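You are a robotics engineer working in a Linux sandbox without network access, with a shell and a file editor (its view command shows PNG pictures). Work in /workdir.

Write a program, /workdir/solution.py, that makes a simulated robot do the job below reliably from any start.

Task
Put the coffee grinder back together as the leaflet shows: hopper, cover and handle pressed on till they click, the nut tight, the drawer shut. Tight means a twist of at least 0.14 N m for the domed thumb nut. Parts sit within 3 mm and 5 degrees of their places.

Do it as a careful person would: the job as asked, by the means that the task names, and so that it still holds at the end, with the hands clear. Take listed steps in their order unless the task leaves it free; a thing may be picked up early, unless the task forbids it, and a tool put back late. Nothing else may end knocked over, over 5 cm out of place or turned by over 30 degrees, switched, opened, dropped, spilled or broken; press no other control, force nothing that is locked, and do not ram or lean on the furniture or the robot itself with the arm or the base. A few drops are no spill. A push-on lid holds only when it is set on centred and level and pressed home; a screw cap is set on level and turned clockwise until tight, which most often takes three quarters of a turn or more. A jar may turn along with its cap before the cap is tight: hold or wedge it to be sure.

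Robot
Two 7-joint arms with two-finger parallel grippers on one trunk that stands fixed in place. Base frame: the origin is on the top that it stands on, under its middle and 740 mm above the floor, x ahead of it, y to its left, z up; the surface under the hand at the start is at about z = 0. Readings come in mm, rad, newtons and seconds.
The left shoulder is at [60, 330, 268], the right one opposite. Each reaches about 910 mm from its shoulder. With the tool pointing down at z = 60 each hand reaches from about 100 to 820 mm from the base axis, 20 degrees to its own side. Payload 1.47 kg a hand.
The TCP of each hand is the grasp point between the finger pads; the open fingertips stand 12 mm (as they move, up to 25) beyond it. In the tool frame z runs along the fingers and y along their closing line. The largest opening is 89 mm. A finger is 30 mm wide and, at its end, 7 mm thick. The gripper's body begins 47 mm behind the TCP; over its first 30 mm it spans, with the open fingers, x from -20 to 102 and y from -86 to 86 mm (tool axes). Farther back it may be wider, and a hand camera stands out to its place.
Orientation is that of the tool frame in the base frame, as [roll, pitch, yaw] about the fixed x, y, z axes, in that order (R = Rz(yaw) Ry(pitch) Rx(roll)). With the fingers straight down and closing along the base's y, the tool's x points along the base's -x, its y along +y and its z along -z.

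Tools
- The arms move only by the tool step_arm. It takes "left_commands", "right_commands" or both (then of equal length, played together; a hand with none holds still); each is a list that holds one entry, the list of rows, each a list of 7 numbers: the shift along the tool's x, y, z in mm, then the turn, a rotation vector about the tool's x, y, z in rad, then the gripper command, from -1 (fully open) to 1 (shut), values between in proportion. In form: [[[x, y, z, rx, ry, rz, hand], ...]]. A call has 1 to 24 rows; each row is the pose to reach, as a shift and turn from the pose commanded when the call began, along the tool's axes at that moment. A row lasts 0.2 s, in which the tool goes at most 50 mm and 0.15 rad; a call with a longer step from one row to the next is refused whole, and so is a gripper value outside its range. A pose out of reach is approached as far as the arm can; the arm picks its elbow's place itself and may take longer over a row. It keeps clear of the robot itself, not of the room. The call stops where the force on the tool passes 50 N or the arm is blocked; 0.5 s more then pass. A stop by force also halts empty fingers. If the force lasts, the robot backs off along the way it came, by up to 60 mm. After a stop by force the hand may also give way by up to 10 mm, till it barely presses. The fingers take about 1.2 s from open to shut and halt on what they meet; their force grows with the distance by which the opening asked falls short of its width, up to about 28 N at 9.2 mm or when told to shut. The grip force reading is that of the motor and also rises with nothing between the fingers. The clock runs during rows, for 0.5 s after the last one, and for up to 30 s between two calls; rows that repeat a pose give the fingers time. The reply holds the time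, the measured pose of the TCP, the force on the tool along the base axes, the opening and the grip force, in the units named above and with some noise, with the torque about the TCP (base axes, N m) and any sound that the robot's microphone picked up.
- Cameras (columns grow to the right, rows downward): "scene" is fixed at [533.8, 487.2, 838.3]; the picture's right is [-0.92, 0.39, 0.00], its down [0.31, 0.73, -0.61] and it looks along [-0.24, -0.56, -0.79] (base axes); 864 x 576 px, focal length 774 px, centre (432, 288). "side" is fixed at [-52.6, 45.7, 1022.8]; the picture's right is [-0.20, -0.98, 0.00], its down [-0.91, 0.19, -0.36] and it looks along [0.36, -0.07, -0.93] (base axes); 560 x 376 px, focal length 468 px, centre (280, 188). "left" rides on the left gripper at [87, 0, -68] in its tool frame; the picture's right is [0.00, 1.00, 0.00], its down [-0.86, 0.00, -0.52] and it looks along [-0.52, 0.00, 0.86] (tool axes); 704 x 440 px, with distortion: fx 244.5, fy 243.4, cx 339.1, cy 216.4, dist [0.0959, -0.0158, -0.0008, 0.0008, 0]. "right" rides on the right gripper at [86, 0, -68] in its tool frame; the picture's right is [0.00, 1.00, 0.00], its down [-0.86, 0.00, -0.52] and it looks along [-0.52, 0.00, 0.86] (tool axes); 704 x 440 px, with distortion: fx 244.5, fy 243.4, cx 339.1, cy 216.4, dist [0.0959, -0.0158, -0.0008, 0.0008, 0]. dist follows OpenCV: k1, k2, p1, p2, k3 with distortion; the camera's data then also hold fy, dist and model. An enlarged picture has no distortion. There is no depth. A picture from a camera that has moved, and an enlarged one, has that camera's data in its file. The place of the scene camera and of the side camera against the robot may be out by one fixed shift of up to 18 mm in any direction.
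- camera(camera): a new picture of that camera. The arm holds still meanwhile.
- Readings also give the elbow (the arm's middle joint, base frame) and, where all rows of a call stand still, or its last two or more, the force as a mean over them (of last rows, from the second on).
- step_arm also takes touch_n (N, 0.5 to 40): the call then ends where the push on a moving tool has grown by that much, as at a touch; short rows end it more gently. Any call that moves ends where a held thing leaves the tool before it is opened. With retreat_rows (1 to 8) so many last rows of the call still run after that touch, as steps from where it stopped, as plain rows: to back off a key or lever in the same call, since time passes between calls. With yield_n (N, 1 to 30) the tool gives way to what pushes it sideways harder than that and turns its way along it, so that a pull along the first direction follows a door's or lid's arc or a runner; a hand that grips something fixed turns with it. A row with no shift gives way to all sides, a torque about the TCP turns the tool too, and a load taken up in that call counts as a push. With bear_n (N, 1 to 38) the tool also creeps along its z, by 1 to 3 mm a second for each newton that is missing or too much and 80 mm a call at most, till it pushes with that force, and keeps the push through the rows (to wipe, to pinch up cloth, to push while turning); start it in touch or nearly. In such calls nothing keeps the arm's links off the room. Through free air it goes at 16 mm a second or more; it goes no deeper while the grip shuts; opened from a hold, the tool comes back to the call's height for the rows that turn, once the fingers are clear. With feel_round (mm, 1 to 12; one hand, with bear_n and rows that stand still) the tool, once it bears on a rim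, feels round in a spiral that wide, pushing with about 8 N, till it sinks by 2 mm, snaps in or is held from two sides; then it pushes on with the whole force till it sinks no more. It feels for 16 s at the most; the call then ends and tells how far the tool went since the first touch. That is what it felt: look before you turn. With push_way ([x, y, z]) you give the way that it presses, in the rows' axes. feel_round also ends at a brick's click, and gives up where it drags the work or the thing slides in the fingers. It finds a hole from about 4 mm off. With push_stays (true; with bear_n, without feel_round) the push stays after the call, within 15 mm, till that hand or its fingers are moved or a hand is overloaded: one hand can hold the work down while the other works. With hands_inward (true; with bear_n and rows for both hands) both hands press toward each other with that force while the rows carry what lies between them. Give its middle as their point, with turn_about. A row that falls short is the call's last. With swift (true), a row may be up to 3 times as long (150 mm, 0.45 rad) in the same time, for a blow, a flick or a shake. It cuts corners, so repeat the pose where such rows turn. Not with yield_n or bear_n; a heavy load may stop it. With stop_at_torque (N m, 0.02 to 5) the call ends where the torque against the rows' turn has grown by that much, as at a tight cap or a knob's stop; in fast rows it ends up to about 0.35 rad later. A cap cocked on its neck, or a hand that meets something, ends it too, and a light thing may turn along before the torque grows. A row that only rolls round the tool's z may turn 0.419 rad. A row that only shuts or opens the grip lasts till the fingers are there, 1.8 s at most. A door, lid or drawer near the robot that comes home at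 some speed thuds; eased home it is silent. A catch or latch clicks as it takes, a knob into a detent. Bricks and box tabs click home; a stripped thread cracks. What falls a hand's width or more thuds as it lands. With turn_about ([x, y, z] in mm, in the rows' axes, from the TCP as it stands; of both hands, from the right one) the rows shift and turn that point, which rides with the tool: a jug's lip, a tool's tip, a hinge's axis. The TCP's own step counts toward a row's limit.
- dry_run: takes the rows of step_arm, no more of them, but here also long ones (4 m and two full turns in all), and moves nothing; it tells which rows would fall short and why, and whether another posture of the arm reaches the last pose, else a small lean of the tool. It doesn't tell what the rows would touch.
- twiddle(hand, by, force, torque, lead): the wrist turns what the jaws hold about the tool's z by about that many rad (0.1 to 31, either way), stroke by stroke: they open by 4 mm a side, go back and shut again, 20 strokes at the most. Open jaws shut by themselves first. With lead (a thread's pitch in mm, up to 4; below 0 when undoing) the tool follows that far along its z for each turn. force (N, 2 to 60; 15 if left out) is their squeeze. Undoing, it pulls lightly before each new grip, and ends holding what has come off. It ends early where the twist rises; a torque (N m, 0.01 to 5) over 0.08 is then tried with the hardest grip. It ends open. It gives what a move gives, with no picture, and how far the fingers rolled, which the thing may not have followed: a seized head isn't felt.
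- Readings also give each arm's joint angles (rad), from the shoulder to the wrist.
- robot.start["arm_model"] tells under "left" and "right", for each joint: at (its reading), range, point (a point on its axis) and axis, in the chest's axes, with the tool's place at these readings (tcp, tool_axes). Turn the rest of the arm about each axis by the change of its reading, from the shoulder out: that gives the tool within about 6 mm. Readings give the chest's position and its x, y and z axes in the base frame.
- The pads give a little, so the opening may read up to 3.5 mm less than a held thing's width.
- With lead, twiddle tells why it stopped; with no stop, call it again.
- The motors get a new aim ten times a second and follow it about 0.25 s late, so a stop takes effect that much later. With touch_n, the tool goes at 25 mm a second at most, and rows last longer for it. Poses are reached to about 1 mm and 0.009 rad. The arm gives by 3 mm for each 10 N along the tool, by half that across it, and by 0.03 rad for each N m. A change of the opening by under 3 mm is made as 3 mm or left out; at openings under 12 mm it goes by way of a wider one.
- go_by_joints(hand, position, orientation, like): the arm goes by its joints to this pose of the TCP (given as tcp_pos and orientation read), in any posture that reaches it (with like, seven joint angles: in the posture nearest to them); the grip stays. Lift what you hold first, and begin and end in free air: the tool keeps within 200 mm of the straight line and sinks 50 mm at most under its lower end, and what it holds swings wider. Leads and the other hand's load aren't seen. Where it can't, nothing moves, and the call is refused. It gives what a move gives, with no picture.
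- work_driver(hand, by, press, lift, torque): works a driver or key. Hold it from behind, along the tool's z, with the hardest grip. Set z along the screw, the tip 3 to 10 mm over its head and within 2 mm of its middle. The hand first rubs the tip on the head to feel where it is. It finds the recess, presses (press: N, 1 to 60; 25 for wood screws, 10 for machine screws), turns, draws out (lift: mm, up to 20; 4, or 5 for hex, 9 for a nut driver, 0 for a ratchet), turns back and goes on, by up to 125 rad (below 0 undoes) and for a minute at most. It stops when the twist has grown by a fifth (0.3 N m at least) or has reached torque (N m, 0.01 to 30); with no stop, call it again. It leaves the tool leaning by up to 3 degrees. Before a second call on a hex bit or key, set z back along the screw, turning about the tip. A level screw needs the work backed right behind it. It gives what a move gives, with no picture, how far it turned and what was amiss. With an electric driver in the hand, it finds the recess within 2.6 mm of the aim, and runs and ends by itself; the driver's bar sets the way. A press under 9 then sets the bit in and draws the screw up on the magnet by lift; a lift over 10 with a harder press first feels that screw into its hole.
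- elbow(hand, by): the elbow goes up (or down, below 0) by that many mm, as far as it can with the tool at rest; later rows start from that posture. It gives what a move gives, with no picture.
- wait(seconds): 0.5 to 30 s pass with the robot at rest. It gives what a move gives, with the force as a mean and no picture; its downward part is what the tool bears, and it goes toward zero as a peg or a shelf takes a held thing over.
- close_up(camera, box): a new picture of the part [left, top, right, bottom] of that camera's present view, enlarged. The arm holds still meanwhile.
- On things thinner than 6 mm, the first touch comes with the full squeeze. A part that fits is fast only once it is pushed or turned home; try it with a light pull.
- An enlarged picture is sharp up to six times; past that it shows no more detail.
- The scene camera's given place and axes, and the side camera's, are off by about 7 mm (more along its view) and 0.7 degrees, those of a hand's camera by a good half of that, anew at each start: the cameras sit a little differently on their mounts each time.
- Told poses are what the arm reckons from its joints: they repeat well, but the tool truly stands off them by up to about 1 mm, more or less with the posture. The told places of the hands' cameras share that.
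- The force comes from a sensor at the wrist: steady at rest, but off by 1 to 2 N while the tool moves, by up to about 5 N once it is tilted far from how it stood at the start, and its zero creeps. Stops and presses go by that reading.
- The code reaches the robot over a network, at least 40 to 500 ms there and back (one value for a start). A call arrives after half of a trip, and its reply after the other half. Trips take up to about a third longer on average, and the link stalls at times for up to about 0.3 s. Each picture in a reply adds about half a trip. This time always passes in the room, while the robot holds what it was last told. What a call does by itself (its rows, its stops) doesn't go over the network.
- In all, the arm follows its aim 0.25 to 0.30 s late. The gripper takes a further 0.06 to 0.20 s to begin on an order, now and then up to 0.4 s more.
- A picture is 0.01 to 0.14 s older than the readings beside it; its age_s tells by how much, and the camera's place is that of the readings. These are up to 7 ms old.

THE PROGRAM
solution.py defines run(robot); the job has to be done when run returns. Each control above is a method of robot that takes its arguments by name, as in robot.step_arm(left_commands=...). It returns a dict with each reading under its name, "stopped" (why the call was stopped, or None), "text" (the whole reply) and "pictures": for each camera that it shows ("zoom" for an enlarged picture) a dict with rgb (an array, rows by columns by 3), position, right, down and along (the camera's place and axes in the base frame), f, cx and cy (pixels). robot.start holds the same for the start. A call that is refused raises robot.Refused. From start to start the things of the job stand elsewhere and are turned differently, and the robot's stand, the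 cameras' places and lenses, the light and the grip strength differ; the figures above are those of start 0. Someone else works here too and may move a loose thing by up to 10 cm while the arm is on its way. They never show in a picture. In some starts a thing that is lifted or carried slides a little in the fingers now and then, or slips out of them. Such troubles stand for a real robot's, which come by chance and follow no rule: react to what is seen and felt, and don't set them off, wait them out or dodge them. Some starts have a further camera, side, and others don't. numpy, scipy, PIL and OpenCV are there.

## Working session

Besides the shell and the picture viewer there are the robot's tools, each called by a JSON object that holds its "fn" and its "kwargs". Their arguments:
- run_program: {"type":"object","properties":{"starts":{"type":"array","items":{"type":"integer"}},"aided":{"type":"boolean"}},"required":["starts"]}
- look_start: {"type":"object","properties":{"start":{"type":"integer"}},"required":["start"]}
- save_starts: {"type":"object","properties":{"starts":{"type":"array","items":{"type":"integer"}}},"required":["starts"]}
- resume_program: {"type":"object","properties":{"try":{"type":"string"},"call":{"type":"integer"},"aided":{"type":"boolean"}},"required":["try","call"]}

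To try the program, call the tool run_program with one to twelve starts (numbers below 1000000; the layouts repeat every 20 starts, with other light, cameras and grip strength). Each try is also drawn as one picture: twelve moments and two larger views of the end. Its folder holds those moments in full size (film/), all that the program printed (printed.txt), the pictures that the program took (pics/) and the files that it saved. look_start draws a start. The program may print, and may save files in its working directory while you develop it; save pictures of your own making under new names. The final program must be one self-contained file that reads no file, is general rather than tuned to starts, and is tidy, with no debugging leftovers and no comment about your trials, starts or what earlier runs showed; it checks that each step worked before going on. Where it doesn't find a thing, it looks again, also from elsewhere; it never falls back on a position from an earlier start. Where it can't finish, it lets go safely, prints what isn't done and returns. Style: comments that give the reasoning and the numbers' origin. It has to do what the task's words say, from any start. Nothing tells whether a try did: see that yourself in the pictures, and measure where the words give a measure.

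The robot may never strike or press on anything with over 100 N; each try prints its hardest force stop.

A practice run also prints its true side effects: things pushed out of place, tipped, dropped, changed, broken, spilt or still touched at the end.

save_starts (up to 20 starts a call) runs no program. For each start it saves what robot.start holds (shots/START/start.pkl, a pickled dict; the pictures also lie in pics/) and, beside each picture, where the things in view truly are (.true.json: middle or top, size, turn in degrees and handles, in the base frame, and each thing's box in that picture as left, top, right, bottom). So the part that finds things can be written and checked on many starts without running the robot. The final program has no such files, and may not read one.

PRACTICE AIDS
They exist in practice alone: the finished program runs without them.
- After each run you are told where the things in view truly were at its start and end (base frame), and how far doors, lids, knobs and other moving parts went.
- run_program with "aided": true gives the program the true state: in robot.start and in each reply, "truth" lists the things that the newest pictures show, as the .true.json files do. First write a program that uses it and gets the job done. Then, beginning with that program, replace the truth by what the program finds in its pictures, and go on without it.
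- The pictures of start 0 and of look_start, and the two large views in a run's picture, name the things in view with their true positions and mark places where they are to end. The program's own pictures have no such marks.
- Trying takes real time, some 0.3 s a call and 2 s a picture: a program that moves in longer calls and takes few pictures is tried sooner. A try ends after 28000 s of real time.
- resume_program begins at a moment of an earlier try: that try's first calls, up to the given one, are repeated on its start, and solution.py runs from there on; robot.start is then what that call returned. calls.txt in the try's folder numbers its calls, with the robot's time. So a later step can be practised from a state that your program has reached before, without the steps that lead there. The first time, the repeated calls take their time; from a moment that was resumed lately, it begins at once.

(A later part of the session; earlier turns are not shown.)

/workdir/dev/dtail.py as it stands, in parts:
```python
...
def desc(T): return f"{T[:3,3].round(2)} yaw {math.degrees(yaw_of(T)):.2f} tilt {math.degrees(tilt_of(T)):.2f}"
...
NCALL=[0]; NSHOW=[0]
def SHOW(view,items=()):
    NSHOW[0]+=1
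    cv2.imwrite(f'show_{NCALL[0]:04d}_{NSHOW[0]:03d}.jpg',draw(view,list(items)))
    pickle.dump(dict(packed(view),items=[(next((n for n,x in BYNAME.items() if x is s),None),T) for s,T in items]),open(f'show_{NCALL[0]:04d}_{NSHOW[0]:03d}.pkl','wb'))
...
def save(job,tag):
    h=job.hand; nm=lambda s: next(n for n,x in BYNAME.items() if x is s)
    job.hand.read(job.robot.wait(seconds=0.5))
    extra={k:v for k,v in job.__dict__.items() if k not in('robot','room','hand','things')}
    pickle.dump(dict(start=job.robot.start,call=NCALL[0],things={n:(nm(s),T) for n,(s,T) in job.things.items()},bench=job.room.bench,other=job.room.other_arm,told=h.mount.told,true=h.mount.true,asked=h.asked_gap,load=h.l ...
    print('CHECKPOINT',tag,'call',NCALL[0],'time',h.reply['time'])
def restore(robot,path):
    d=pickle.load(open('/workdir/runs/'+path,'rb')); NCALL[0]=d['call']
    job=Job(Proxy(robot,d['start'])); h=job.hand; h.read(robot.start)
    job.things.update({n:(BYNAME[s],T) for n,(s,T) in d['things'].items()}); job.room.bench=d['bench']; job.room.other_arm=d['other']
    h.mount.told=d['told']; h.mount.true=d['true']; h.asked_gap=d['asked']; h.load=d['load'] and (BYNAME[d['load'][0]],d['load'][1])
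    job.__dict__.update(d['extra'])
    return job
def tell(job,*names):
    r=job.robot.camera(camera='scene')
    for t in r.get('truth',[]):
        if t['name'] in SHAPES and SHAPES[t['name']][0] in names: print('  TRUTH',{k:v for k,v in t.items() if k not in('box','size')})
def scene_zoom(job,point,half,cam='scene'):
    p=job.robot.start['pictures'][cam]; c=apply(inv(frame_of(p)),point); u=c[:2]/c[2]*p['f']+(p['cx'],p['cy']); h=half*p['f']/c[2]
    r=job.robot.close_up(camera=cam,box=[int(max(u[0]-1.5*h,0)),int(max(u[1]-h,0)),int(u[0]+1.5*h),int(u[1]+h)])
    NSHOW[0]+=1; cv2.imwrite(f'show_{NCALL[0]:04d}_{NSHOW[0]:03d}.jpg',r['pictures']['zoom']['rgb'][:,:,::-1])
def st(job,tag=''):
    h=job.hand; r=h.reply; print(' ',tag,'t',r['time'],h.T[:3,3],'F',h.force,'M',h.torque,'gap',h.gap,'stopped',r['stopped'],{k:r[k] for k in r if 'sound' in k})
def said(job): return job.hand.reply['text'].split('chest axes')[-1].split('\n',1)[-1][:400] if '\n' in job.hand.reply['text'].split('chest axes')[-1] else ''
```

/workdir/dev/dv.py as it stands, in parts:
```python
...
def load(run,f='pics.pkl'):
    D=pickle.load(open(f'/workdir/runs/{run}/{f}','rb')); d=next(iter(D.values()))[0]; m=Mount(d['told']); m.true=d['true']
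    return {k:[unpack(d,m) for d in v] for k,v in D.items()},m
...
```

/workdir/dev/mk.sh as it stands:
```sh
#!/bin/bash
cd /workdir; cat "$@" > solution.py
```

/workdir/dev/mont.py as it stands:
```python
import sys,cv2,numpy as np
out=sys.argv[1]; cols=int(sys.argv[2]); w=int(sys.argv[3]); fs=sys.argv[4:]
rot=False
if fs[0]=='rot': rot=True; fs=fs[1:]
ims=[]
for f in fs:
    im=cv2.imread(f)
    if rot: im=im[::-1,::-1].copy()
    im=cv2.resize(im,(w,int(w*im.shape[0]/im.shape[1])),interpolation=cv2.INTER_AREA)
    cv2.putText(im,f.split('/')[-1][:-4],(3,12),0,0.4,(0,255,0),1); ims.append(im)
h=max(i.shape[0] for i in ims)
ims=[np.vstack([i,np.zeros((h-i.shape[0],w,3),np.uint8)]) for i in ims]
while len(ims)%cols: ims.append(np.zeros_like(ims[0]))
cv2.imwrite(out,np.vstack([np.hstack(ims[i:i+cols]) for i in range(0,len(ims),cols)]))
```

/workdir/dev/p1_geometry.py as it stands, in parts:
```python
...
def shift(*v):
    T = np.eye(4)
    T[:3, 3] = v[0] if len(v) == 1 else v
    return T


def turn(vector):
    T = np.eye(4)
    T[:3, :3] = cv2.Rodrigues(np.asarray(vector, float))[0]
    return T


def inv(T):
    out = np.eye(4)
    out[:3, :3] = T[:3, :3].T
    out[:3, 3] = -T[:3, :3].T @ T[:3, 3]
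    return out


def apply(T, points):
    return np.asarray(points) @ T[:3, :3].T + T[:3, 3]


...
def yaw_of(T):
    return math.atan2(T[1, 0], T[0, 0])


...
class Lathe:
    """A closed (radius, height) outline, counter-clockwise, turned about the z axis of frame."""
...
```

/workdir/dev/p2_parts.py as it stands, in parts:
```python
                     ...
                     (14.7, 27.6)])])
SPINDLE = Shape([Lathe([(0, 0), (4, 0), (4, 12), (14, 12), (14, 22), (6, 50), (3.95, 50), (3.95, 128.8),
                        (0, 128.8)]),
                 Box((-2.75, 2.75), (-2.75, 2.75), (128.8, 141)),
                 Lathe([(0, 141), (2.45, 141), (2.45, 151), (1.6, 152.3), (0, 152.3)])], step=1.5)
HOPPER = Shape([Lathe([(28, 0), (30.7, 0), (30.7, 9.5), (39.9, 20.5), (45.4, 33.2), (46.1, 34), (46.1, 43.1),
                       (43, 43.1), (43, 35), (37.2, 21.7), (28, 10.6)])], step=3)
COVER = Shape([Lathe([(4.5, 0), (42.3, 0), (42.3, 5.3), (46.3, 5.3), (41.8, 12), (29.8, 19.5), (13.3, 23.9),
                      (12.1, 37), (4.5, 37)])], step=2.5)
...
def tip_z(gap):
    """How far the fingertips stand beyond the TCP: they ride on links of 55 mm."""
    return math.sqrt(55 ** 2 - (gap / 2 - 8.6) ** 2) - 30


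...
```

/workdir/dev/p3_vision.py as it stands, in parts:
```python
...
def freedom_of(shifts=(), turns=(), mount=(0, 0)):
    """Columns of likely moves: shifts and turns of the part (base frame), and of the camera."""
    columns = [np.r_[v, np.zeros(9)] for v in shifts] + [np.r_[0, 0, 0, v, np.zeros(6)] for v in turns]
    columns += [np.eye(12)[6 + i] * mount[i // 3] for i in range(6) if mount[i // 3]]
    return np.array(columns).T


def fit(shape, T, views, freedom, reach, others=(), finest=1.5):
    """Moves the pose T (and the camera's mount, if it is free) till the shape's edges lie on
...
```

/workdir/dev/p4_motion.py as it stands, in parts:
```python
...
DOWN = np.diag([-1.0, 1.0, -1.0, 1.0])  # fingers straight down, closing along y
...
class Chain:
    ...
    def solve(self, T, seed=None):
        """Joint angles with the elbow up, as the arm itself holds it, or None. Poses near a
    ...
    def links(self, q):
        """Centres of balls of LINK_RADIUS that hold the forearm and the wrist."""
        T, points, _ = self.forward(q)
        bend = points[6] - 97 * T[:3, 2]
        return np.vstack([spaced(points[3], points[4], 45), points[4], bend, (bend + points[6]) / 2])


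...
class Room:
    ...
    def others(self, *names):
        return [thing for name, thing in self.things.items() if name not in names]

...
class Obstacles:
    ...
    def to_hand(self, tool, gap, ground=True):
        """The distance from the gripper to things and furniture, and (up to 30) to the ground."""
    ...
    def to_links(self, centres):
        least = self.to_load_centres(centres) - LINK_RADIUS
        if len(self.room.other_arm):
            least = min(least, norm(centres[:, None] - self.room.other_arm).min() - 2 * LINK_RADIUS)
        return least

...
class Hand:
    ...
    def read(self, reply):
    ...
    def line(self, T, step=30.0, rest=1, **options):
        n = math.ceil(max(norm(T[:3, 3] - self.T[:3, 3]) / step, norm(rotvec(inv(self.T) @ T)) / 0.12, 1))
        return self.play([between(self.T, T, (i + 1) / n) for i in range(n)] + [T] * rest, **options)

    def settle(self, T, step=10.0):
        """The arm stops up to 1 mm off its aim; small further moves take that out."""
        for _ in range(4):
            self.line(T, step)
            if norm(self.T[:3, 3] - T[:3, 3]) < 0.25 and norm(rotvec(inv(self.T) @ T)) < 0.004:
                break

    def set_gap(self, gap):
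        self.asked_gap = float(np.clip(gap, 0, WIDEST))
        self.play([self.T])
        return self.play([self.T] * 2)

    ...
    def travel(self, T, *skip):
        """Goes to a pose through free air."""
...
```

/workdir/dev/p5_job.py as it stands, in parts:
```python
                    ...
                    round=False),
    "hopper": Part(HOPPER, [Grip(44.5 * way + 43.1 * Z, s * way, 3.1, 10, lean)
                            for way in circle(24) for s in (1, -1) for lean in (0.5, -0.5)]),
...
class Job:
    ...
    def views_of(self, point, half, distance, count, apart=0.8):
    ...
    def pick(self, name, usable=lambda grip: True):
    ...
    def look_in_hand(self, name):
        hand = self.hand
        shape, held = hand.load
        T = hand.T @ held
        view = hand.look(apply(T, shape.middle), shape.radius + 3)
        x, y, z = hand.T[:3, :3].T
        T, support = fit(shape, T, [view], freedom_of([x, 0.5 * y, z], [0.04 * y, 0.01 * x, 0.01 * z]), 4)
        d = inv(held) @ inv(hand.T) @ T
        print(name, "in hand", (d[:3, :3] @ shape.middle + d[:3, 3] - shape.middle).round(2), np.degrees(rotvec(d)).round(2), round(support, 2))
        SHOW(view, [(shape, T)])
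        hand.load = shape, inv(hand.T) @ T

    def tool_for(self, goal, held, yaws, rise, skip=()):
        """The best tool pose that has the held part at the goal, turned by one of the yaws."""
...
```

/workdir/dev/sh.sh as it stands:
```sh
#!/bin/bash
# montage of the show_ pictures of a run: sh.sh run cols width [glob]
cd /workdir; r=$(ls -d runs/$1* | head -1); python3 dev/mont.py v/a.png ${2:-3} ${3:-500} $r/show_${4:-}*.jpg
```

View /workdir/v/a.png

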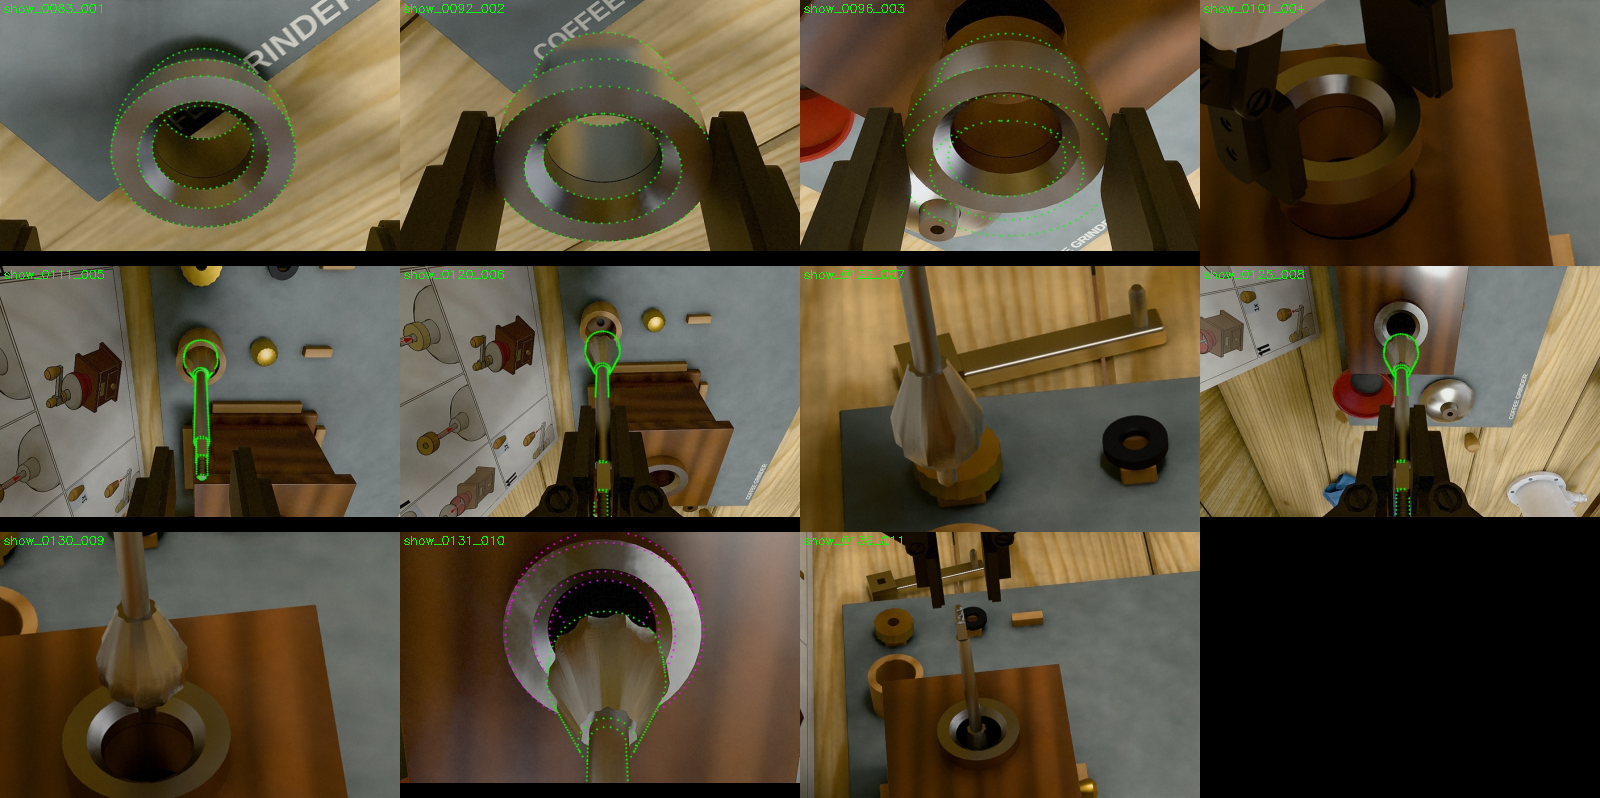

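```bash
cd /workdir; sed -i 's/3.1, 10, lean)/3.1, 8.5, lean)/' dev/p5_job.py
python3 - <<'E'
s=open('/workdir/dev/p2_parts.py').read()
s=s.replace('''Lathe([(0, 0), (4, 0), (4, 12), (14, 12), (14, 22), (6, 50), (3.95, 50), (3.95, 128.8),
                        (0, 128.8)])''','''Lathe([(0, 0), (2.5, 0), (2.5, 8), (8, 8), (13.5, 20), (6, 50), (3.95, 50), (3.95, 128.8),
                        (0, 128.8)])''')
open('/workdir/dev/p2_parts.py','w').write(s)
s=open('/workdir/dev/p5_job.py').read()
s=s.replace('''freedom_of([x, 0.5 * y, z], [0.04 * y, 0.01 * x, 0.01 * z]), 4)''','''freedom_of([4 * x, 0.7 * y, 3 * z], [0.08 * y, 0.03 * x, 0.03 * z]), 10)''')
s+='''
    def see_spindle(self):
        """The spindle leans about its foot."""
        H = self.things["housing"][1]
        T = H @ shift(0, 0, 53) @ turn(yaw_of(inv(H) @ self.things["spindle"][1]) * Z)
        views = self.views_of(apply(T, 125 * Z), 35, 170, 3, 0.7)
        lever = SPINDLE.middle[2]
        freedom = np.array([np.r_[np.cross(w, lever * Z), w, np.zeros(6)] for w in (0.04 * X, 0.04 * Y, 0.05 * Z)]).T
        T, support = fit(SPINDLE, T, views, np.hstack([freedom, freedom_of([0.3 * X, 0.3 * Y, 0.7 * Z])]), 14, self.room.others("spindle"))
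        print("spindle", desc(inv(H) @ T), "tip", apply(inv(H) @ T, 152.3 * Z), round(support, 2))
        for view in views:
            SHOW(view, [(SPINDLE, T)])
        self.things["spindle"] = SPINDLE, T
'''
open('/workdir/dev/p5_job.py','w').write(s)
E
cat > dev/e8.py <<'E'
YAWS=np.arange(24)*math.pi/12
def run(robot):
    job=restore(robot,'011_start6/ck_spindle.pkl'); hand=job.hand
    H=job.things['housing'][1]
    job.see_spindle()
    job.pick('hopper'); st(job)
    scene_zoom(job,apply(hand.T@hand.load[1],(0,0,25)),60)
    goal=job.tool_for(H@shift(0,0,95),hand.load[1],YAWS,130)
    hand.travel(shift(0,0,128)@goal@inv(hand.load[1]))
    job.look_in_hand('hopper')
    hand.line(shift(0,0,30)@goal@inv(hand.load[1]),15)
    job.look_in_hand('hopper')
    tool=goal@inv(hand.load[1])
    hand.settle(shift(0,0,14)@tool); scene_zoom(job,apply(H,(0,0,125)),60)
    save(job,'hopperover')
    hand.line(shift(0,0,-4)@tool,2,touch_n=3); st(job,'hopper down'); print((inv(H)@hand.T@hand.load[1])[:3,3], said(job))
    tell(job,'hopper')
    S=hand.T@hand.load[1]
    hand.set_gap(16); hand.load=None; job.things['hopper']=HOPPER,S
    hand.line(hand.T@shift(0,0,-25)); tell(job,'spindle','hopper','housing')
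    scene_zoom(job,apply(H,(0,0,125)),60)
    save(job,'hopperset')
E
dev/mk.sh dev/p[1-5]_*.py dev/dtail.py dev/e8.py
```

```text
(no output)
```

{"fn": "resume_program", "kwargs": {"try": "011_start6", "call": 140, "aided": true}}

```text
start 6: the program ran to its end; ended at 225 s after 42 calls; force stops 0; side effects: none; picture: runs/012_start6/film.png
truly, at the start (base frame, mm): grounds drawer middle [256.0, -319.0, 29.0], turned 98.0 degrees; burr ring middle [173.0, 72.0, 26.0], turned 12.0 degrees; burr spindle middle [425.0, -230.0, 86.0], turned -90.0 degrees; knurled collar middle [425.0, -300.0, 20.0], turned -90.0 degrees; fibre washer middle [365.0, -300.0, 20.0], turned -90.0 degrees; grinder crank middle [397.0, -364.0, 12.0], turned -169.0 degrees; bean hopper middle [425.0, 26.0, 32.0], turned 165.0 degrees; hopper cover middle [293.0, 65.0, 29.0], turned -90.0 degrees; domed thumb nut middle [370.0, -230.0, 20.0], turned -90.0 degrees; crank handle middle [236.0, 163.0, 17.0], turned 17.0 degrees; grinder housing middle [370.0, -105.0, 58.0], turned -90.0 degrees; blue hand towel middle [158.0, -537.0, 585.0], its own corners [[285.0, -536.0, 433.0], [48.0, -529.0, 444.0], [23.0, -540.0, 456.0], [293.0, -547.0, 461.0]], 6% lying open; coffee grinder leaflet middle [586.0, -257.0, 133.0], turned -91.0 degrees; coffee grinder work board middle [315.0, -105.0, 21.0], turned -90.0 degrees
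truly, at the end (base frame, mm): grounds drawer middle [354.0, -105.0, 39.0], turned -90.0 degrees; burr ring middle [371.0, -106.0, 99.0], turned 4.0 degrees; burr spindle middle [370.0, -105.0, 139.0], turned -87.0 degrees; knurled collar middle [425.0, -300.0, 20.0], turned -90.0 degrees; fibre washer middle [365.0, -300.0, 20.0], turned -90.0 degrees; grinder crank middle [397.0, -364.0, 12.0], turned -169.0 degrees; bean hopper middle [371.0, -105.0, 128.0], turned -68.0 degrees; hopper cover middle [293.0, 65.0, 29.0], turned -90.0 degrees; domed thumb nut middle [370.0, -230.0, 20.0], turned -90.0 degrees; crank handle middle [236.0, 163.0, 17.0], turned 17.0 degrees; grinder housing middle [371.0, -105.0, 58.0], turned -90.0 degrees; coffee grinder work board middle [315.0, -105.0, 21.0], turned -90.0 degrees; blue hand towel middle [158.0, -537.0, 585.0], its own corners [[285.0, -536.0, 433.0], [48.0, -529.0, 444.0], [23.0, -540.0, 456.0], [293.0, -547.0, 461.0]], 6% lying open; coffee grinder leaflet middle [586.0, -257.0, 133.0], turned -91.0 degrees
spindle [-0.77  0.4  52.7 ] yaw -88.64 tilt 0.23 tip [ -0.513   0.947 205.003] 0.27
hopper seen [425.2   27.17  10.45] yaw 165.00 tilt 0.00 0.24 lean 0.5
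gap 3.2 [-0.8 -0.4  0.2]
lifted 3.2 [-1.   0.1 -0.7]
hopper in hand [-3.41 -0.45 -1.75] [-1.4   0.65  1.35] 0.34
   t 202.8 [434.8  70.3 123.4] F [-1.   0.1 -0.7] M [ 0.02 -0.16  0.01] gap 3.2 stopped None {}
hopper in hand [-1.68  0.43 -0.39] [-0.39 -0.06 -2.63] 0.31
hopper in hand [ 0.37 -0.18  0.37] [-0.28 -0.29 -0.98] 0.29
CHECKPOINT hopperover call 174 time 217.6
  hopper down t 220.2 [ 329.2 -124.2  170. ] F [-0.5  0.4  0.7] M [-0.03 -0.04  0.03] gap 3.2 stopped stopped in row 10 (left hand): the force on the tool changed by as much as was asked; the commanded pose now lies on the row's line, as far along as the tool got {}
[-0.207  0.147 95.332] stopped in row 10 (left hand): the force on the tool changed by as much as was asked; the commanded pose now lies on the row's line, as far along as the tool got
  TRUTH {'name': 'bean hopper', 'centre': [371.0, -105.0, 129.0], 'yaw': -68.0, 'tilt': 1, 'foot_top_z': [106.0, 151.0]}
  TRUTH {'name': 'burr spindle', 'centre': [370.0, -105.0, 139.0], 'yaw': -87.0, 'tilt': 0, 'foot_top_z': [63.0, 215.0]}
  TRUTH {'name': 'bean hopper', 'centre': [371.0, -105.0, 128.0], 'yaw': -68.0, 'tilt': 0, 'foot_top_z': [106.0, 149.0]}
  TRUTH {'name': 'grinder housing', 'centre': [371.0, -105.0, 58.0], 'yaw': -90.0, 'tilt': 0, 'foot_top_z': [10.0, 105.0]}
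CHECKPOINT hopperset call 182 time 224.9
```

```bash
cd /workdir; dev/sh.sh 012 4 400
```

```text
(no output)
```

View /workdir/v/a.png

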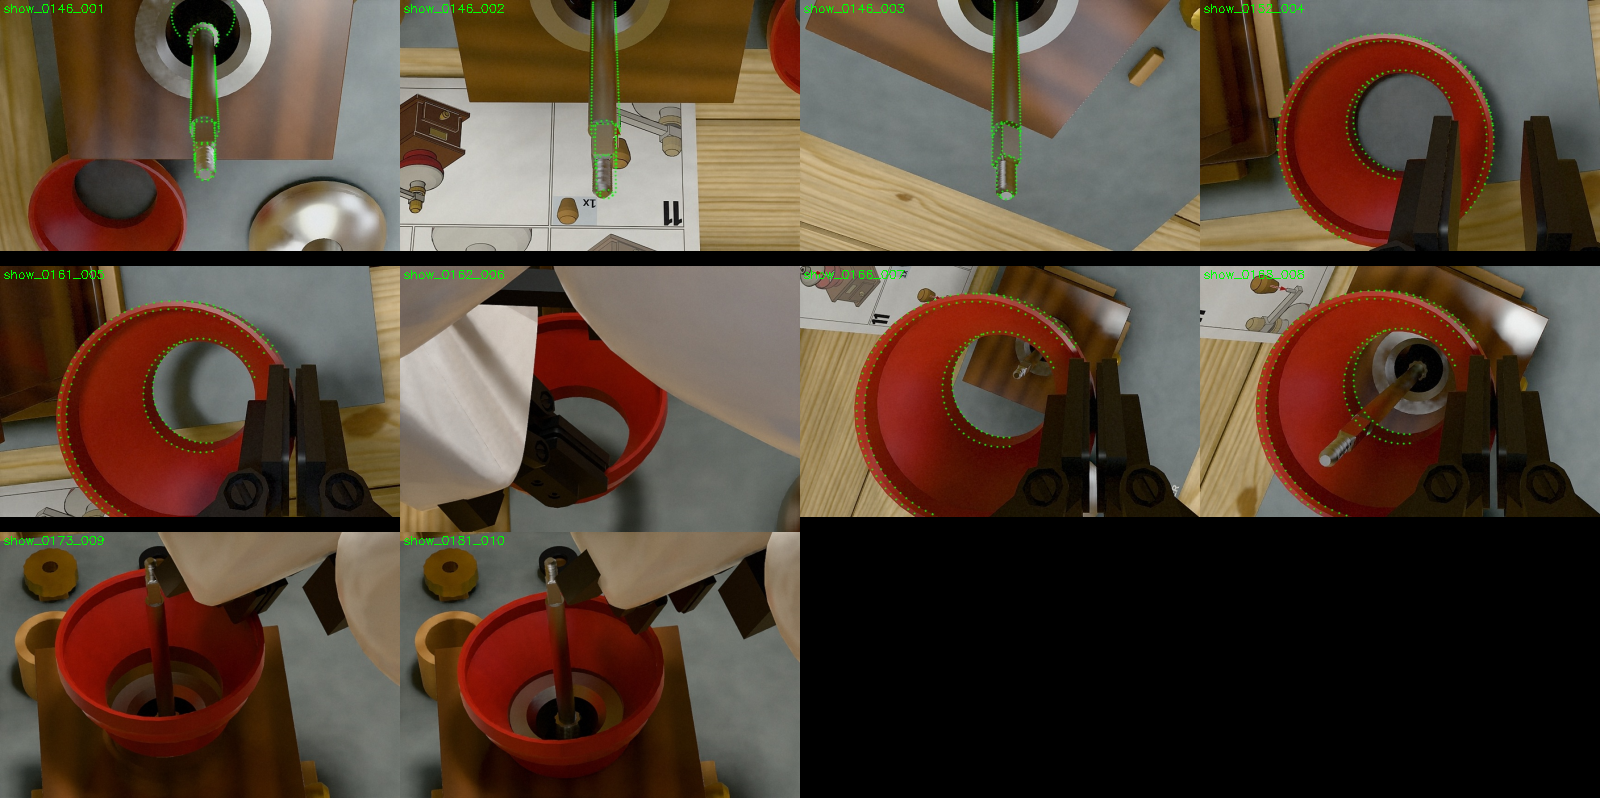

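```bash
cd /workdir; cat >> dev/p5_job.py <<'E'

    def best_pose(self, poses, gap, rise, *skip):
        """Of (cost, tool pose)s, the reachable one with the least cost and the most room."""
        chain, obstacles, found = self.hand.chain, self.room.obstacles(*skip), []
        for cost, tool in poses:
            q = chain.solve(tool)
            if q is not None and chain.solve(shift(rise * Z) @ tool) is not None:
                room = min(obstacles.to_hand(tool, gap), obstacles.to_links(chain.links(q)))
                if room > 2:
                    found.append((cost + 0.15 * abs(q[6]) + abs(q[4]) + 10 / room, tool))
        return min(found, key=lambda f: f[0])[1]
E
cat > dev/e9.py <<'E'
YAWS=np.arange(24)*math.pi/12
def run(robot):
    job=restore(robot,'012_start6/ck_hopperset.pkl'); hand=job.hand
    H=job.things['housing'][1]
    hand.line(hand.T@shift(0,0,-25))
    P=H@shift(0,0,95+43.1)
    poses=[(0,P@turn(yaw*Z)@DOWN@turn(s*0.7*Y)@shift(s*15,0,-tip_z(82))) for yaw in YAWS for s in (1,-1)]
    print([apply(inv(P)@poses[i][1],[(15,0,tip_z(82)),(-15,0,tip_z(82))]) for i in (0,1)])
    tool=job.best_pose(poses,82,10,'hopper')
    hand.set_gap(82)
    hand.travel(shift(0,0,10)@tool@shift(0,0,-40)); hand.settle(shift(0,0,5)@tool)
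    scene_zoom(job,apply(H,(0,0,145)),70)
    st(job,'above')
    for f in (8,16,24,32):
        hand.line(shift(0,0,-12)@tool,1,touch_n=8); st(job,f'press {f}'); print(said(job),list(hand.reply.keys())[-4:])
        if 'click' in hand.reply['text'] or hand.force[2]>30: break
    tell(job,'hopper')
    hand.line(shift(0,0,10)@tool); hand.line(hand.T@shift(0,0,-40)); tell(job,'hopper','spindle')
    job.things['hopper']=HOPPER,H@shift(0,0,95)
    save(job,'hopper')
    job.pick('cover'); st(job)
    goal=job.tool_for(H@shift(0,0,132.8),hand.load[1],YAWS,90)
    hand.travel(shift(0,0,88)@goal@inv(hand.load[1]))
    job.look_in_hand('cover')
    tool=goal@inv(hand.load[1])
    hand.settle(shift(0,0,77)@tool); scene_zoom(job,apply(H,(0,0,200)),60)
    save(job,'coverover')
    hand.line(shift(0,0,-4)@tool,3,touch_n=4); st(job,'cover down'); print((inv(H)@hand.T@hand.load[1])[:3,3], said(job))
    tell(job,'cover','spindle')
    save(job,'coverdown')
E
dev/mk.sh dev/p[1-5]_*.py dev/dtail.py dev/e9.py
```

```text
(no output)
```

{"fn": "resume_program", "kwargs": {"try": "012_start6", "call": 182, "aided": true}}

```text
start 6: the program crashed; ended at 229 s after 3 calls; force stops 0; side effects: none; picture: runs/013_start6/film.png
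truly, at the start (base frame, mm): grounds drawer middle [256.0, -319.0, 29.0], turned 98.0 degrees; burr ring middle [173.0, 72.0, 26.0], turned 12.0 degrees; burr spindle middle [425.0, -230.0, 86.0], turned -90.0 degrees; knurled collar middle [425.0, -300.0, 20.0], turned -90.0 degrees; fibre washer middle [365.0, -300.0, 20.0], turned -90.0 degrees; grinder crank middle [397.0, -364.0, 12.0], turned -169.0 degrees; bean hopper middle [425.0, 26.0, 32.0], turned 165.0 degrees; hopper cover middle [293.0, 65.0, 29.0], turned -90.0 degrees; domed thumb nut middle [370.0, -230.0, 20.0], turned -90.0 degrees; crank handle middle [236.0, 163.0, 17.0], turned 17.0 degrees; grinder housing middle [370.0, -105.0, 58.0], turned -90.0 degrees; blue hand towel middle [158.0, -537.0, 585.0], its own corners [[285.0, -536.0, 433.0], [48.0, -529.0, 444.0], [23.0, -540.0, 456.0], [293.0, -547.0, 461.0]], 6% lying open; coffee grinder leaflet middle [586.0, -257.0, 133.0], turned -91.0 degrees; coffee grinder work board middle [315.0, -105.0, 21.0], turned -90.0 degrees
truly, at the end (base frame, mm): grounds drawer middle [354.0, -105.0, 39.0], turned -90.0 degrees; burr ring middle [371.0, -106.0, 99.0], turned 4.0 degrees; burr spindle middle [370.0, -105.0, 139.0], turned -87.0 degrees; knurled collar middle [425.0, -300.0, 20.0], turned -90.0 degrees; fibre washer middle [365.0, -300.0, 20.0], turned -90.0 degrees; grinder crank middle [397.0, -364.0, 12.0], turned -169.0 degrees; bean hopper middle [371.0, -105.0, 128.0], turned -68.0 degrees; hopper cover middle [293.0, 65.0, 29.0], turned -90.0 degrees; domed thumb nut middle [370.0, -230.0, 20.0], turned -90.0 degrees; crank handle middle [236.0, 163.0, 17.0], turned 17.0 degrees; grinder housing middle [371.0, -105.0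, 58.0], turned -90.0 degrees; coffee grinder work board middle [315.0, -105.0, 21.0], turned -90.0 degrees; blue hand towel middle [158.0, -537.0, 585.0], its own corners [[285.0, -536.0, 433.0], [48.0, -529.0, 444.0], [23.0, -540.0, 456.0], [293.0, -547.0, 461.0]], 6% lying open; coffee grinder leaflet middle [586.0, -257.0, 133.0], turned -91.0 degrees
[array([[-22.945,   0.   ,  19.327],
       [  0.   ,  -0.   ,  -0.   ]]), array([[-0.   ,  0.   , -0.   ],
       [22.945,  0.   , 19.327]])]
Traceback (most recent call last):
  File "solution.py", line 1064, in run
    hand.travel(shift(0,0,10)@tool@shift(0,0,-40)); hand.settle(shift(0,0,5)@tool)
    ~~~~~~~~~~~^^^^^^^^^^^^^^^^^^^^^^^^^^^^^^^^^^^
  File "solution.py", line 778, in travel
    raise Trouble("no free way for the arm")
<run_path>.Trouble: no free way for the arm
```

```bash
cd /workdir; dev/sh.sh 013 3 450; cat runs/013_start6/printed.txt | head -20
```

```text
[array([[-22.945,   0.   ,  19.327],
       [  0.   ,  -0.   ,  -0.   ]]), array([[-0.   ,  0.   , -0.   ],
       [22.945,  0.   , 19.327]])]
Traceback (most recent call last):
  File "solution.py", line 1064, in run
    hand.travel(shift(0,0,10)@tool@shift(0,0,-40)); hand.settle(shift(0,0,5)@tool)
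    ~~~~~~~~~~~^^^^^^^^^^^^^^^^^^^^^^^^^^^^^^^^^^^
  File "solution.py", line 778, in travel
    raise Trouble("no free way for the arm")
<run_path>.Trouble: no free way for the arm[ WARN:0@0.012] global loadsave.cpp:275 findDecoder imread_('runs/013_start6/show_*.jpg'): can't open/read file: check file path/integrity
Traceback (most recent call last):
  File "/workdir/dev/mont.py", line 9, in <module>
    im=cv2.resize(im,(w,int(w*im.shape[0]/im.shape[1])),interpolation=cv2.INTER_AREA)
                              ^^^^^^^^
AttributeError: 'NoneType' object has no attribute 'shape'
```

View /workdir/v/a.png

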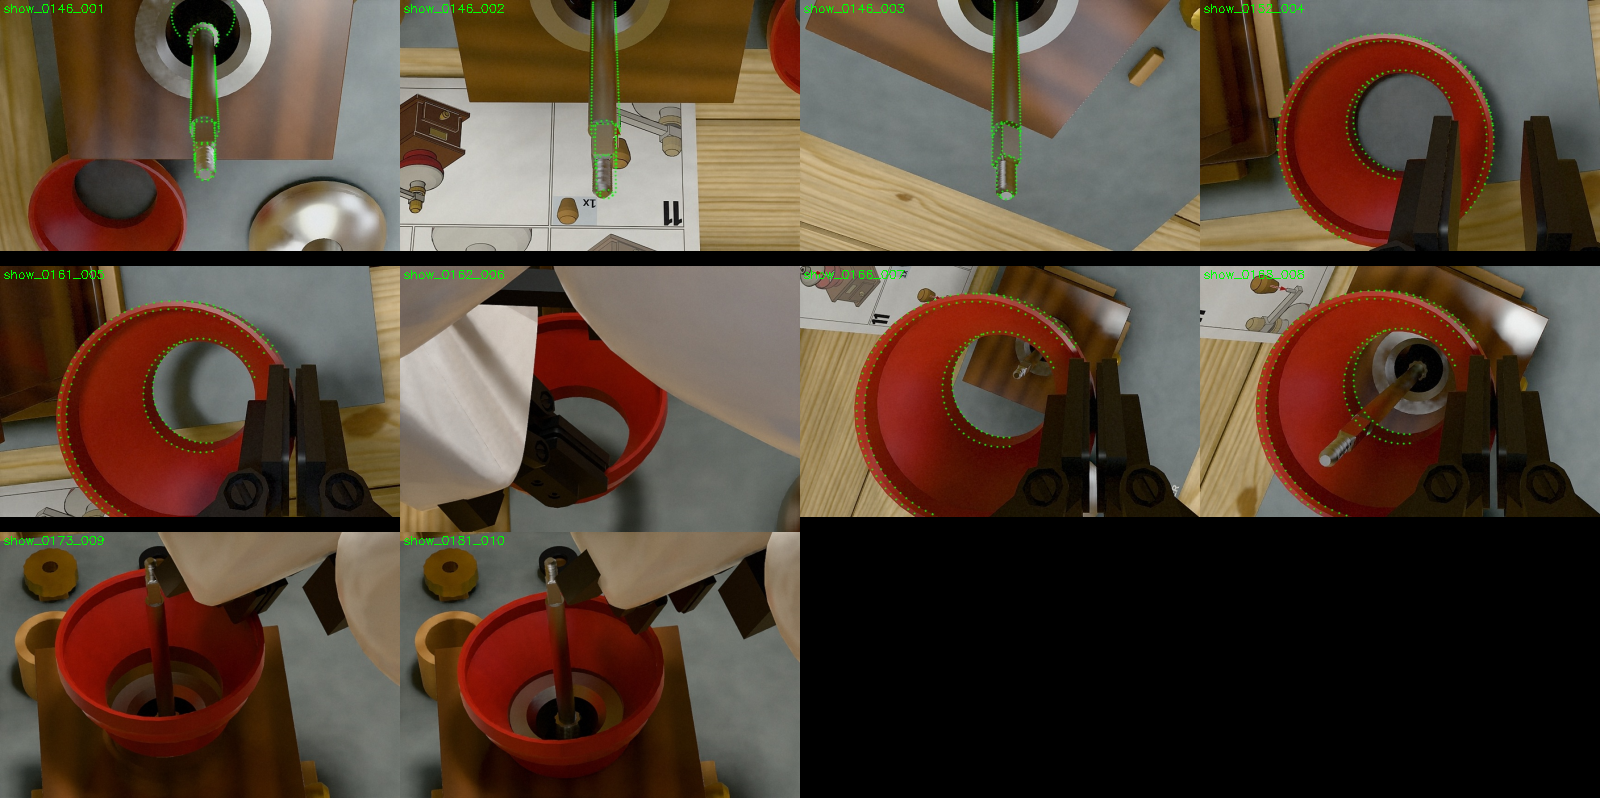

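```bash
cd /workdir; python3 - <<'E'
s=open('/workdir/dev/p5_job.py').read()
a=s.index("    def best_pose(")
s=s[:a]+'''    def best_way(self, ways, gap, *skip):
        """Of (cost, tool poses), the reachable way with the least cost and the most room."""
        chain, obstacles, found = self.hand.chain, self.room.obstacles(*skip), []
        for cost, way in ways:
            qs = [chain.solve(tool) for tool in way]
            if all(q is not None for q in qs):
                room = min(min(obstacles.to_hand(tool, gap), obstacles.to_links(chain.links(q)))
                           for tool, q in zip(way, qs))
                if room > 2:
                    found.append((cost + 0.15 * abs(qs[-1][6]) + abs(qs[-1][4]) + 10 / room, way))
        print(len(found), 'ways')
        return min(found, key=lambda f: f[0])[1]
'''
open('/workdir/dev/p5_job.py','w').write(s)
s=open('/workdir/dev/e9.py').read()
s=s.replace("    print([apply(inv(P)@poses[i][1],[(15,0,tip_z(82)),(-15,0,tip_z(82))]) for i in (0,1)])\n","")
s=s.replace("tool=job.best_pose(poses,82,10,'hopper')","far,tool=job.best_way([(c,[shift(0,0,10)@T@shift(0,0,-40),T]) for c,T in poses],82,'hopper')")
s=s.replace("    hand.set_gap(82)\n    hand.travel(shift(0,0,10)@tool@shift(0,0,-40));","    hand.line(shift(0,0,50)@hand.T); hand.set_gap(82)\n    hand.travel(far);")
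open('/workdir/dev/e9.py','w').write(s)
E
sed -i 's/python3 dev\/mont.py/rm -f v\/a.png; python3 dev\/mont.py/' dev/sh.sh
dev/mk.sh dev/p[1-5]_*.py dev/dtail.py dev/e9.py
```

```text
(no output)
```

{"fn": "resume_program", "kwargs": {"try": "012_start6", "call": 182, "aided": true}}

```text
start 6: the program ran to its end; ended at 291 s after 51 calls; force stops 0; side effects: box grinder dome is still touched; picture: runs/014_start6/film.png
truly, at the start (base frame, mm): grounds drawer middle [256.0, -319.0, 29.0], turned 98.0 degrees; burr ring middle [173.0, 72.0, 26.0], turned 12.0 degrees; burr spindle middle [425.0, -230.0, 86.0], turned -90.0 degrees; knurled collar middle [425.0, -300.0, 20.0], turned -90.0 degrees; fibre washer middle [365.0, -300.0, 20.0], turned -90.0 degrees; grinder crank middle [397.0, -364.0, 12.0], turned -169.0 degrees; bean hopper middle [425.0, 26.0, 32.0], turned 165.0 degrees; hopper cover middle [293.0, 65.0, 29.0], turned -90.0 degrees; domed thumb nut middle [370.0, -230.0, 20.0], turned -90.0 degrees; crank handle middle [236.0, 163.0, 17.0], turned 17.0 degrees; grinder housing middle [370.0, -105.0, 58.0], turned -90.0 degrees; blue hand towel middle [158.0, -537.0, 585.0], its own corners [[285.0, -536.0, 433.0], [48.0, -529.0, 444.0], [23.0, -540.0, 456.0], [293.0, -547.0, 461.0]], 6% lying open; coffee grinder leaflet middle [586.0, -257.0, 133.0], turned -91.0 degrees; coffee grinder work board middle [315.0, -105.0, 21.0], turned -90.0 degrees
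truly, at the end (base frame, mm): grounds drawer middle [354.0, -105.0, 39.0], turned -90.0 degrees; burr ring middle [371.0, -106.0, 99.0], turned 4.0 degrees; burr spindle middle [371.0, -105.0, 139.0], turned -87.0 degrees; knurled collar middle [425.0, -300.0, 20.0], turned -90.0 degrees; fibre washer middle [365.0, -300.0, 20.0], turned -90.0 degrees; grinder crank middle [397.0, -364.0, 12.0], turned -169.0 degrees; bean hopper middle [371.0, -105.0, 128.0], turned -67.0 degrees; hopper cover middle [371.0, -105.0, 162.0], turned -123.0 degrees; domed thumb nut middle [370.0, -230.0, 20.0], turned -90.0 degrees; crank handle middle [236.0, 163.0, 17.0], turned 17.0 degrees; grinder housing middle [371.0, -105.0, 58.0], turned -90.0 degrees; coffee grinder work board middle [315.0, -105.0, 21.0], turned -90.0 degrees; coffee grinder leaflet middle [586.0, -257.0, 133.0], turned -91.0 degrees; blue hand towel middle [158.0, -537.0, 585.0], its own corners [[285.0, -536.0, 433.0], [48.0, -529.0, 444.0], [23.0, -540.0, 456.0], [293.0, -547.0, 461.0]], 6% lying open
ress 24 t 248.7 [ 369.4 -103.3  170.1] F [-1.2  0.8  2.8] M [ 0.08 -0.12 -0.02] gap 81.6 stopped stopped in row 6 (left hand): the force on the tool changed by as much as was asked; the commanded pose now lies on the row's line, as far along as the tool got {}
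stopped in row 6 (left hand): the force on the tool changed by as much as was asked; the commanded pose now lies on the row's line, as far along as the tool got ['chest axes', 'stopped in row 6 (left hand)', 'truth', 'pictures']
  press 32 t 250.8 [ 369.3 -103.6  170. ] F [-1.4  1.   3.4] M [ 0.05 -0.16 -0.03] gap 82.0 stopped stopped in row 8 (left hand): the force on the tool changed by as much as was asked; the commanded pose now lies on the row's line, as far along as the tool got {}
stopped in row 8 (left hand): the force on the tool changed by as much as was asked; the commanded pose now lies on the row's line, as far along as the tool got ['chest axes', 'stopped in row 8 (left hand)', 'truth', 'pictures']
  TRUTH {'name': 'bean hopper', 'centre': [371.0, -105.0, 128.0], 'yaw': -67.0, 'tilt': 0, 'foot_top_z': [106.0, 149.0]}
  TRUTH {'name': 'burr spindle', 'centre': [370.0, -105.0, 139.0], 'yaw': -87.0, 'tilt': 0, 'foot_top_z': [63.0, 215.0]}
  TRUTH {'name': 'bean hopper', 'centre': [371.0, -105.0, 128.0], 'yaw': -67.0, 'tilt': 0, 'foot_top_z': [106.0, 149.0]}
CHECKPOINT hopper call 204 time 254.5
cover seen [292.37  66.26  10.5 ] yaw -90.00 tilt 0.00 0.39 lean 0
gap 25.2 [-0.4 -0.2  0. ]
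lifted 25.2 [-0.4  0.5 -1. ]
cover in hand [-0.86 -0.63 -0.02] [-1.52 -0.68  1.15] 0.37
   t 273.6 [292.6  66.4 112.2] F [-0.4  0.5 -1. ] M [-0.07 -0.07  0.01] gap 25.2 stopped None {}
cover in hand [ 1.1   0.79 -1.86] [-0.81  2.3   0.2 ] 0.42
CHECKPOINT coverover call 229 time 283.1
  cover down t 289.9 [ 370.4 -102.8  198.8] F [-0.6  0.5  0.7] M [-0.08 -0.06  0.02] gap 24.4 stopped stopped in row 4 (left hand): the force on the tool changed by as much as was asked; the commanded pose now lies on the row's line, as far along as the tool got {}
[  0.187  -0.686 134.867] stopped in row 4 (left hand): the force on the tool changed by as much as was asked; the commanded pose now lies on the row's line, as far along as the tool got
  TRUTH {'name': 'burr spindle', 'centre': [371.0, -105.0, 139.0], 'yaw': -87.0, 'tilt': 0, 'foot_top_z': [63.0, 215.0]}
  TRUTH {'name': 'hopper cover', 'centre': [371.0, -105.0, 162.0], 'yaw': -123.0, 'tilt': 0, 'foot_top_z': [143.0, 181.0]}
CHECKPOINT coverdown call 233 time 291.1
```

```bash
cd /workdir; dev/sh.sh 014 3 450; cat runs/014_start6/printed.txt | head -12
```

```text
32 ways
  above t 241.6 [ 368.8 -103.8  174.8] F [-0.9  0.1  0.3] M [-0.01 -0.15  0.  ] gap 81.6 stopped None {}
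  press 8 t 244.7 [ 369.2 -103.3  170.1] F [-1.3  0.8  2.4] M [ 0.02 -0.14 -0.02] gap 81.6 stopped stopped in row 12 (left hand): the force on the tool changed by as much as was asked; the commanded pose now lies on the row's line, as far along as the tool got {}
stopped in row 12 (left hand): the force on the tool changed by as much as was asked; the commanded pose now lies on the row's line, as far along as the tool got ['chest axes', 'stopped in row 12 (left hand)', 'truth', 'pictures']
  press 16 t 246.8 [ 369.3 -103.3  170.1] F [-1.2  0.6  2.8] M [ 0.07 -0.12 -0.03] gap 81.6 stopped stopped in row 8 (left hand): the force on the tool changed by as much as was asked; the commanded pose now lies on the row's line, as far along as the tool got {}
stopped in row 8 (left hand): the force on the tool changed by as much as was asked; the commanded pose now lies on the row's line, as far along as the tool got ['chest axes', 'stopped in row 8 (left hand)', 'truth', 'pictures']
  press 24 t 248.7 [ 369.4 -103.3  170.1] F [-1.2  0.8  2.8] M [ 0.08 -0.12 -0.02] gap 81.6 stopped stopped in row 6 (left hand): the force on the tool changed by as much as was asked; the commanded pose now lies on the row's line, as far along as the tool got {}
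stopped in row 6 (left hand): the force on the tool changed by as much as was asked; the commanded pose now lies on the row's line, as far along as the tool got ['chest axes', 'stopped in row 6 (left hand)', 'truth', 'pictures']
  press 32 t 250.8 [ 369.3 -103.6  170. ] F [-1.4  1.   3.4] M [ 0.05 -0.16 -0.03] gap 82.0 stopped stopped in row 8 (left hand): the force on the tool changed by as much as was asked; the commanded pose now lies on the row's line, as far along as the tool got {}
stopped in row 8 (left hand): the force on the tool changed by as much as was asked; the commanded pose now lies on the row's line, as far along as the tool got ['chest axes', 'stopped in row 8 (left hand)', 'truth', 'pictures']
  TRUTH {'name': 'bean hopper', 'centre': [371.0, -105.0, 128.0], 'yaw': -67.0, 'tilt': 0, 'foot_top_z': [106.0, 149.0]}
  TRUTH {'name': 'burr spindle', 'centre': [370.0, -105.0, 139.0], 'yaw': -87.0, 'tilt': 0, 'foot_top_z': [63.0, 215.0]}
```

View /workdir/v/a.png

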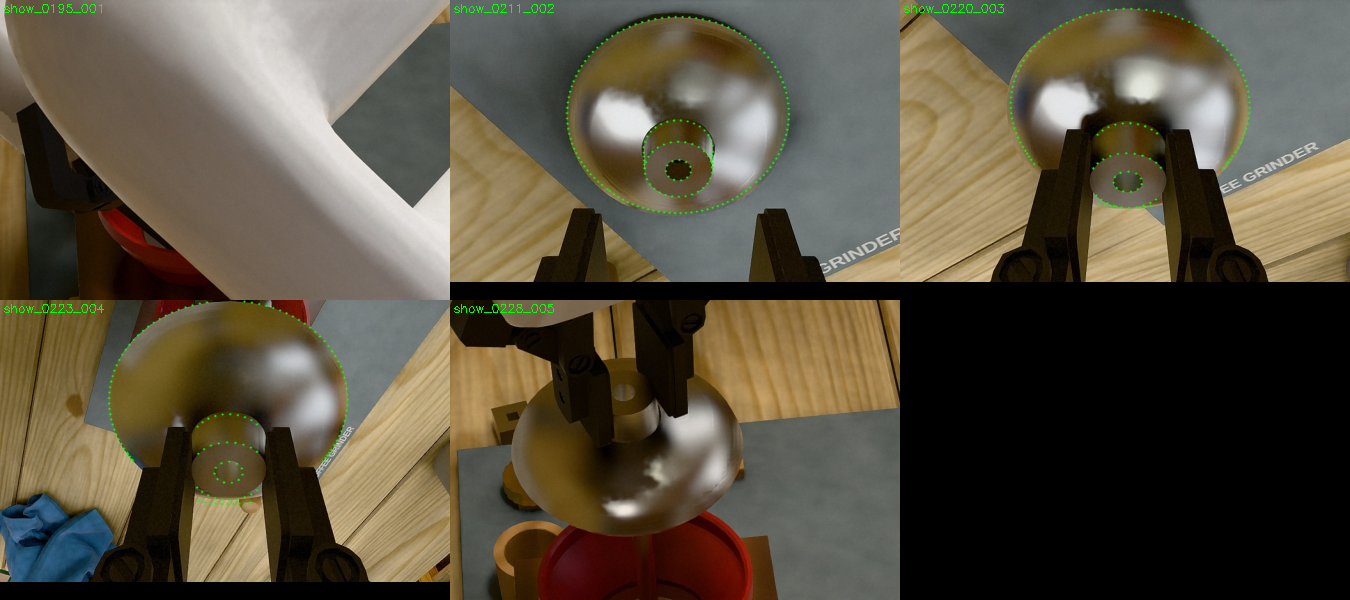

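```bash
cd /workdir; cat >> dev/dtail.py <<'E'
def said(job):
    t=job.hand.reply['text']; return ' | '.join(l for l in t.split('\n') if not l.startswith(('left_','right_','time','chest','left joints','right joints'))).replace('the force on the tool changed by as much as was asked; the commanded pose now lies on the row\'s line, as far along as the tool got','TOUCH')
def st(job,tag=''):
    h=job.hand; r=h.reply; print(' ',tag,'t',r['time'],h.T[:3,3],'F',h.force,'M',h.torque,'gap',h.gap,said(job))
E
python3 - <<'E'
s=open('/workdir/dev/e9.py').read()
a=s.index("    H=job.things"); b=s.index("    tell(job,'hopper')")
s=s[:a]+'''    H=job.things['housing'][1]; NCALL[0]=195; hand.read(job.robot.wait(seconds=0.5)); hand.asked_gap=82; tool=shift(0,0,-5)@hand.T
    hand.line(shift(0,0,-14)@tool,1.5,touch_n=36); st(job,'press'); print(hand.reply.keys())
'''+s[b:]
s+='''    hand.line(shift(0,0,-14)@hand.T,1.5,touch_n=36); st(job,'press cover');  tell(job,'cover','spindle','hopper')
    hand.set_gap(42); hand.load=None; job.things['cover']=COVER,H@shift(0,0,133.5)
    hand.line(shift(0,0,50)@hand.T); tell(job,'cover','spindle','hopper')
    save(job,'cover')
'''
open('/workdir/dev/e9.py','w').write(s)
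E
dev/mk.sh dev/p[1-5]_*.py dev/dtail.py dev/e9.py
```

```text
(no output)
```

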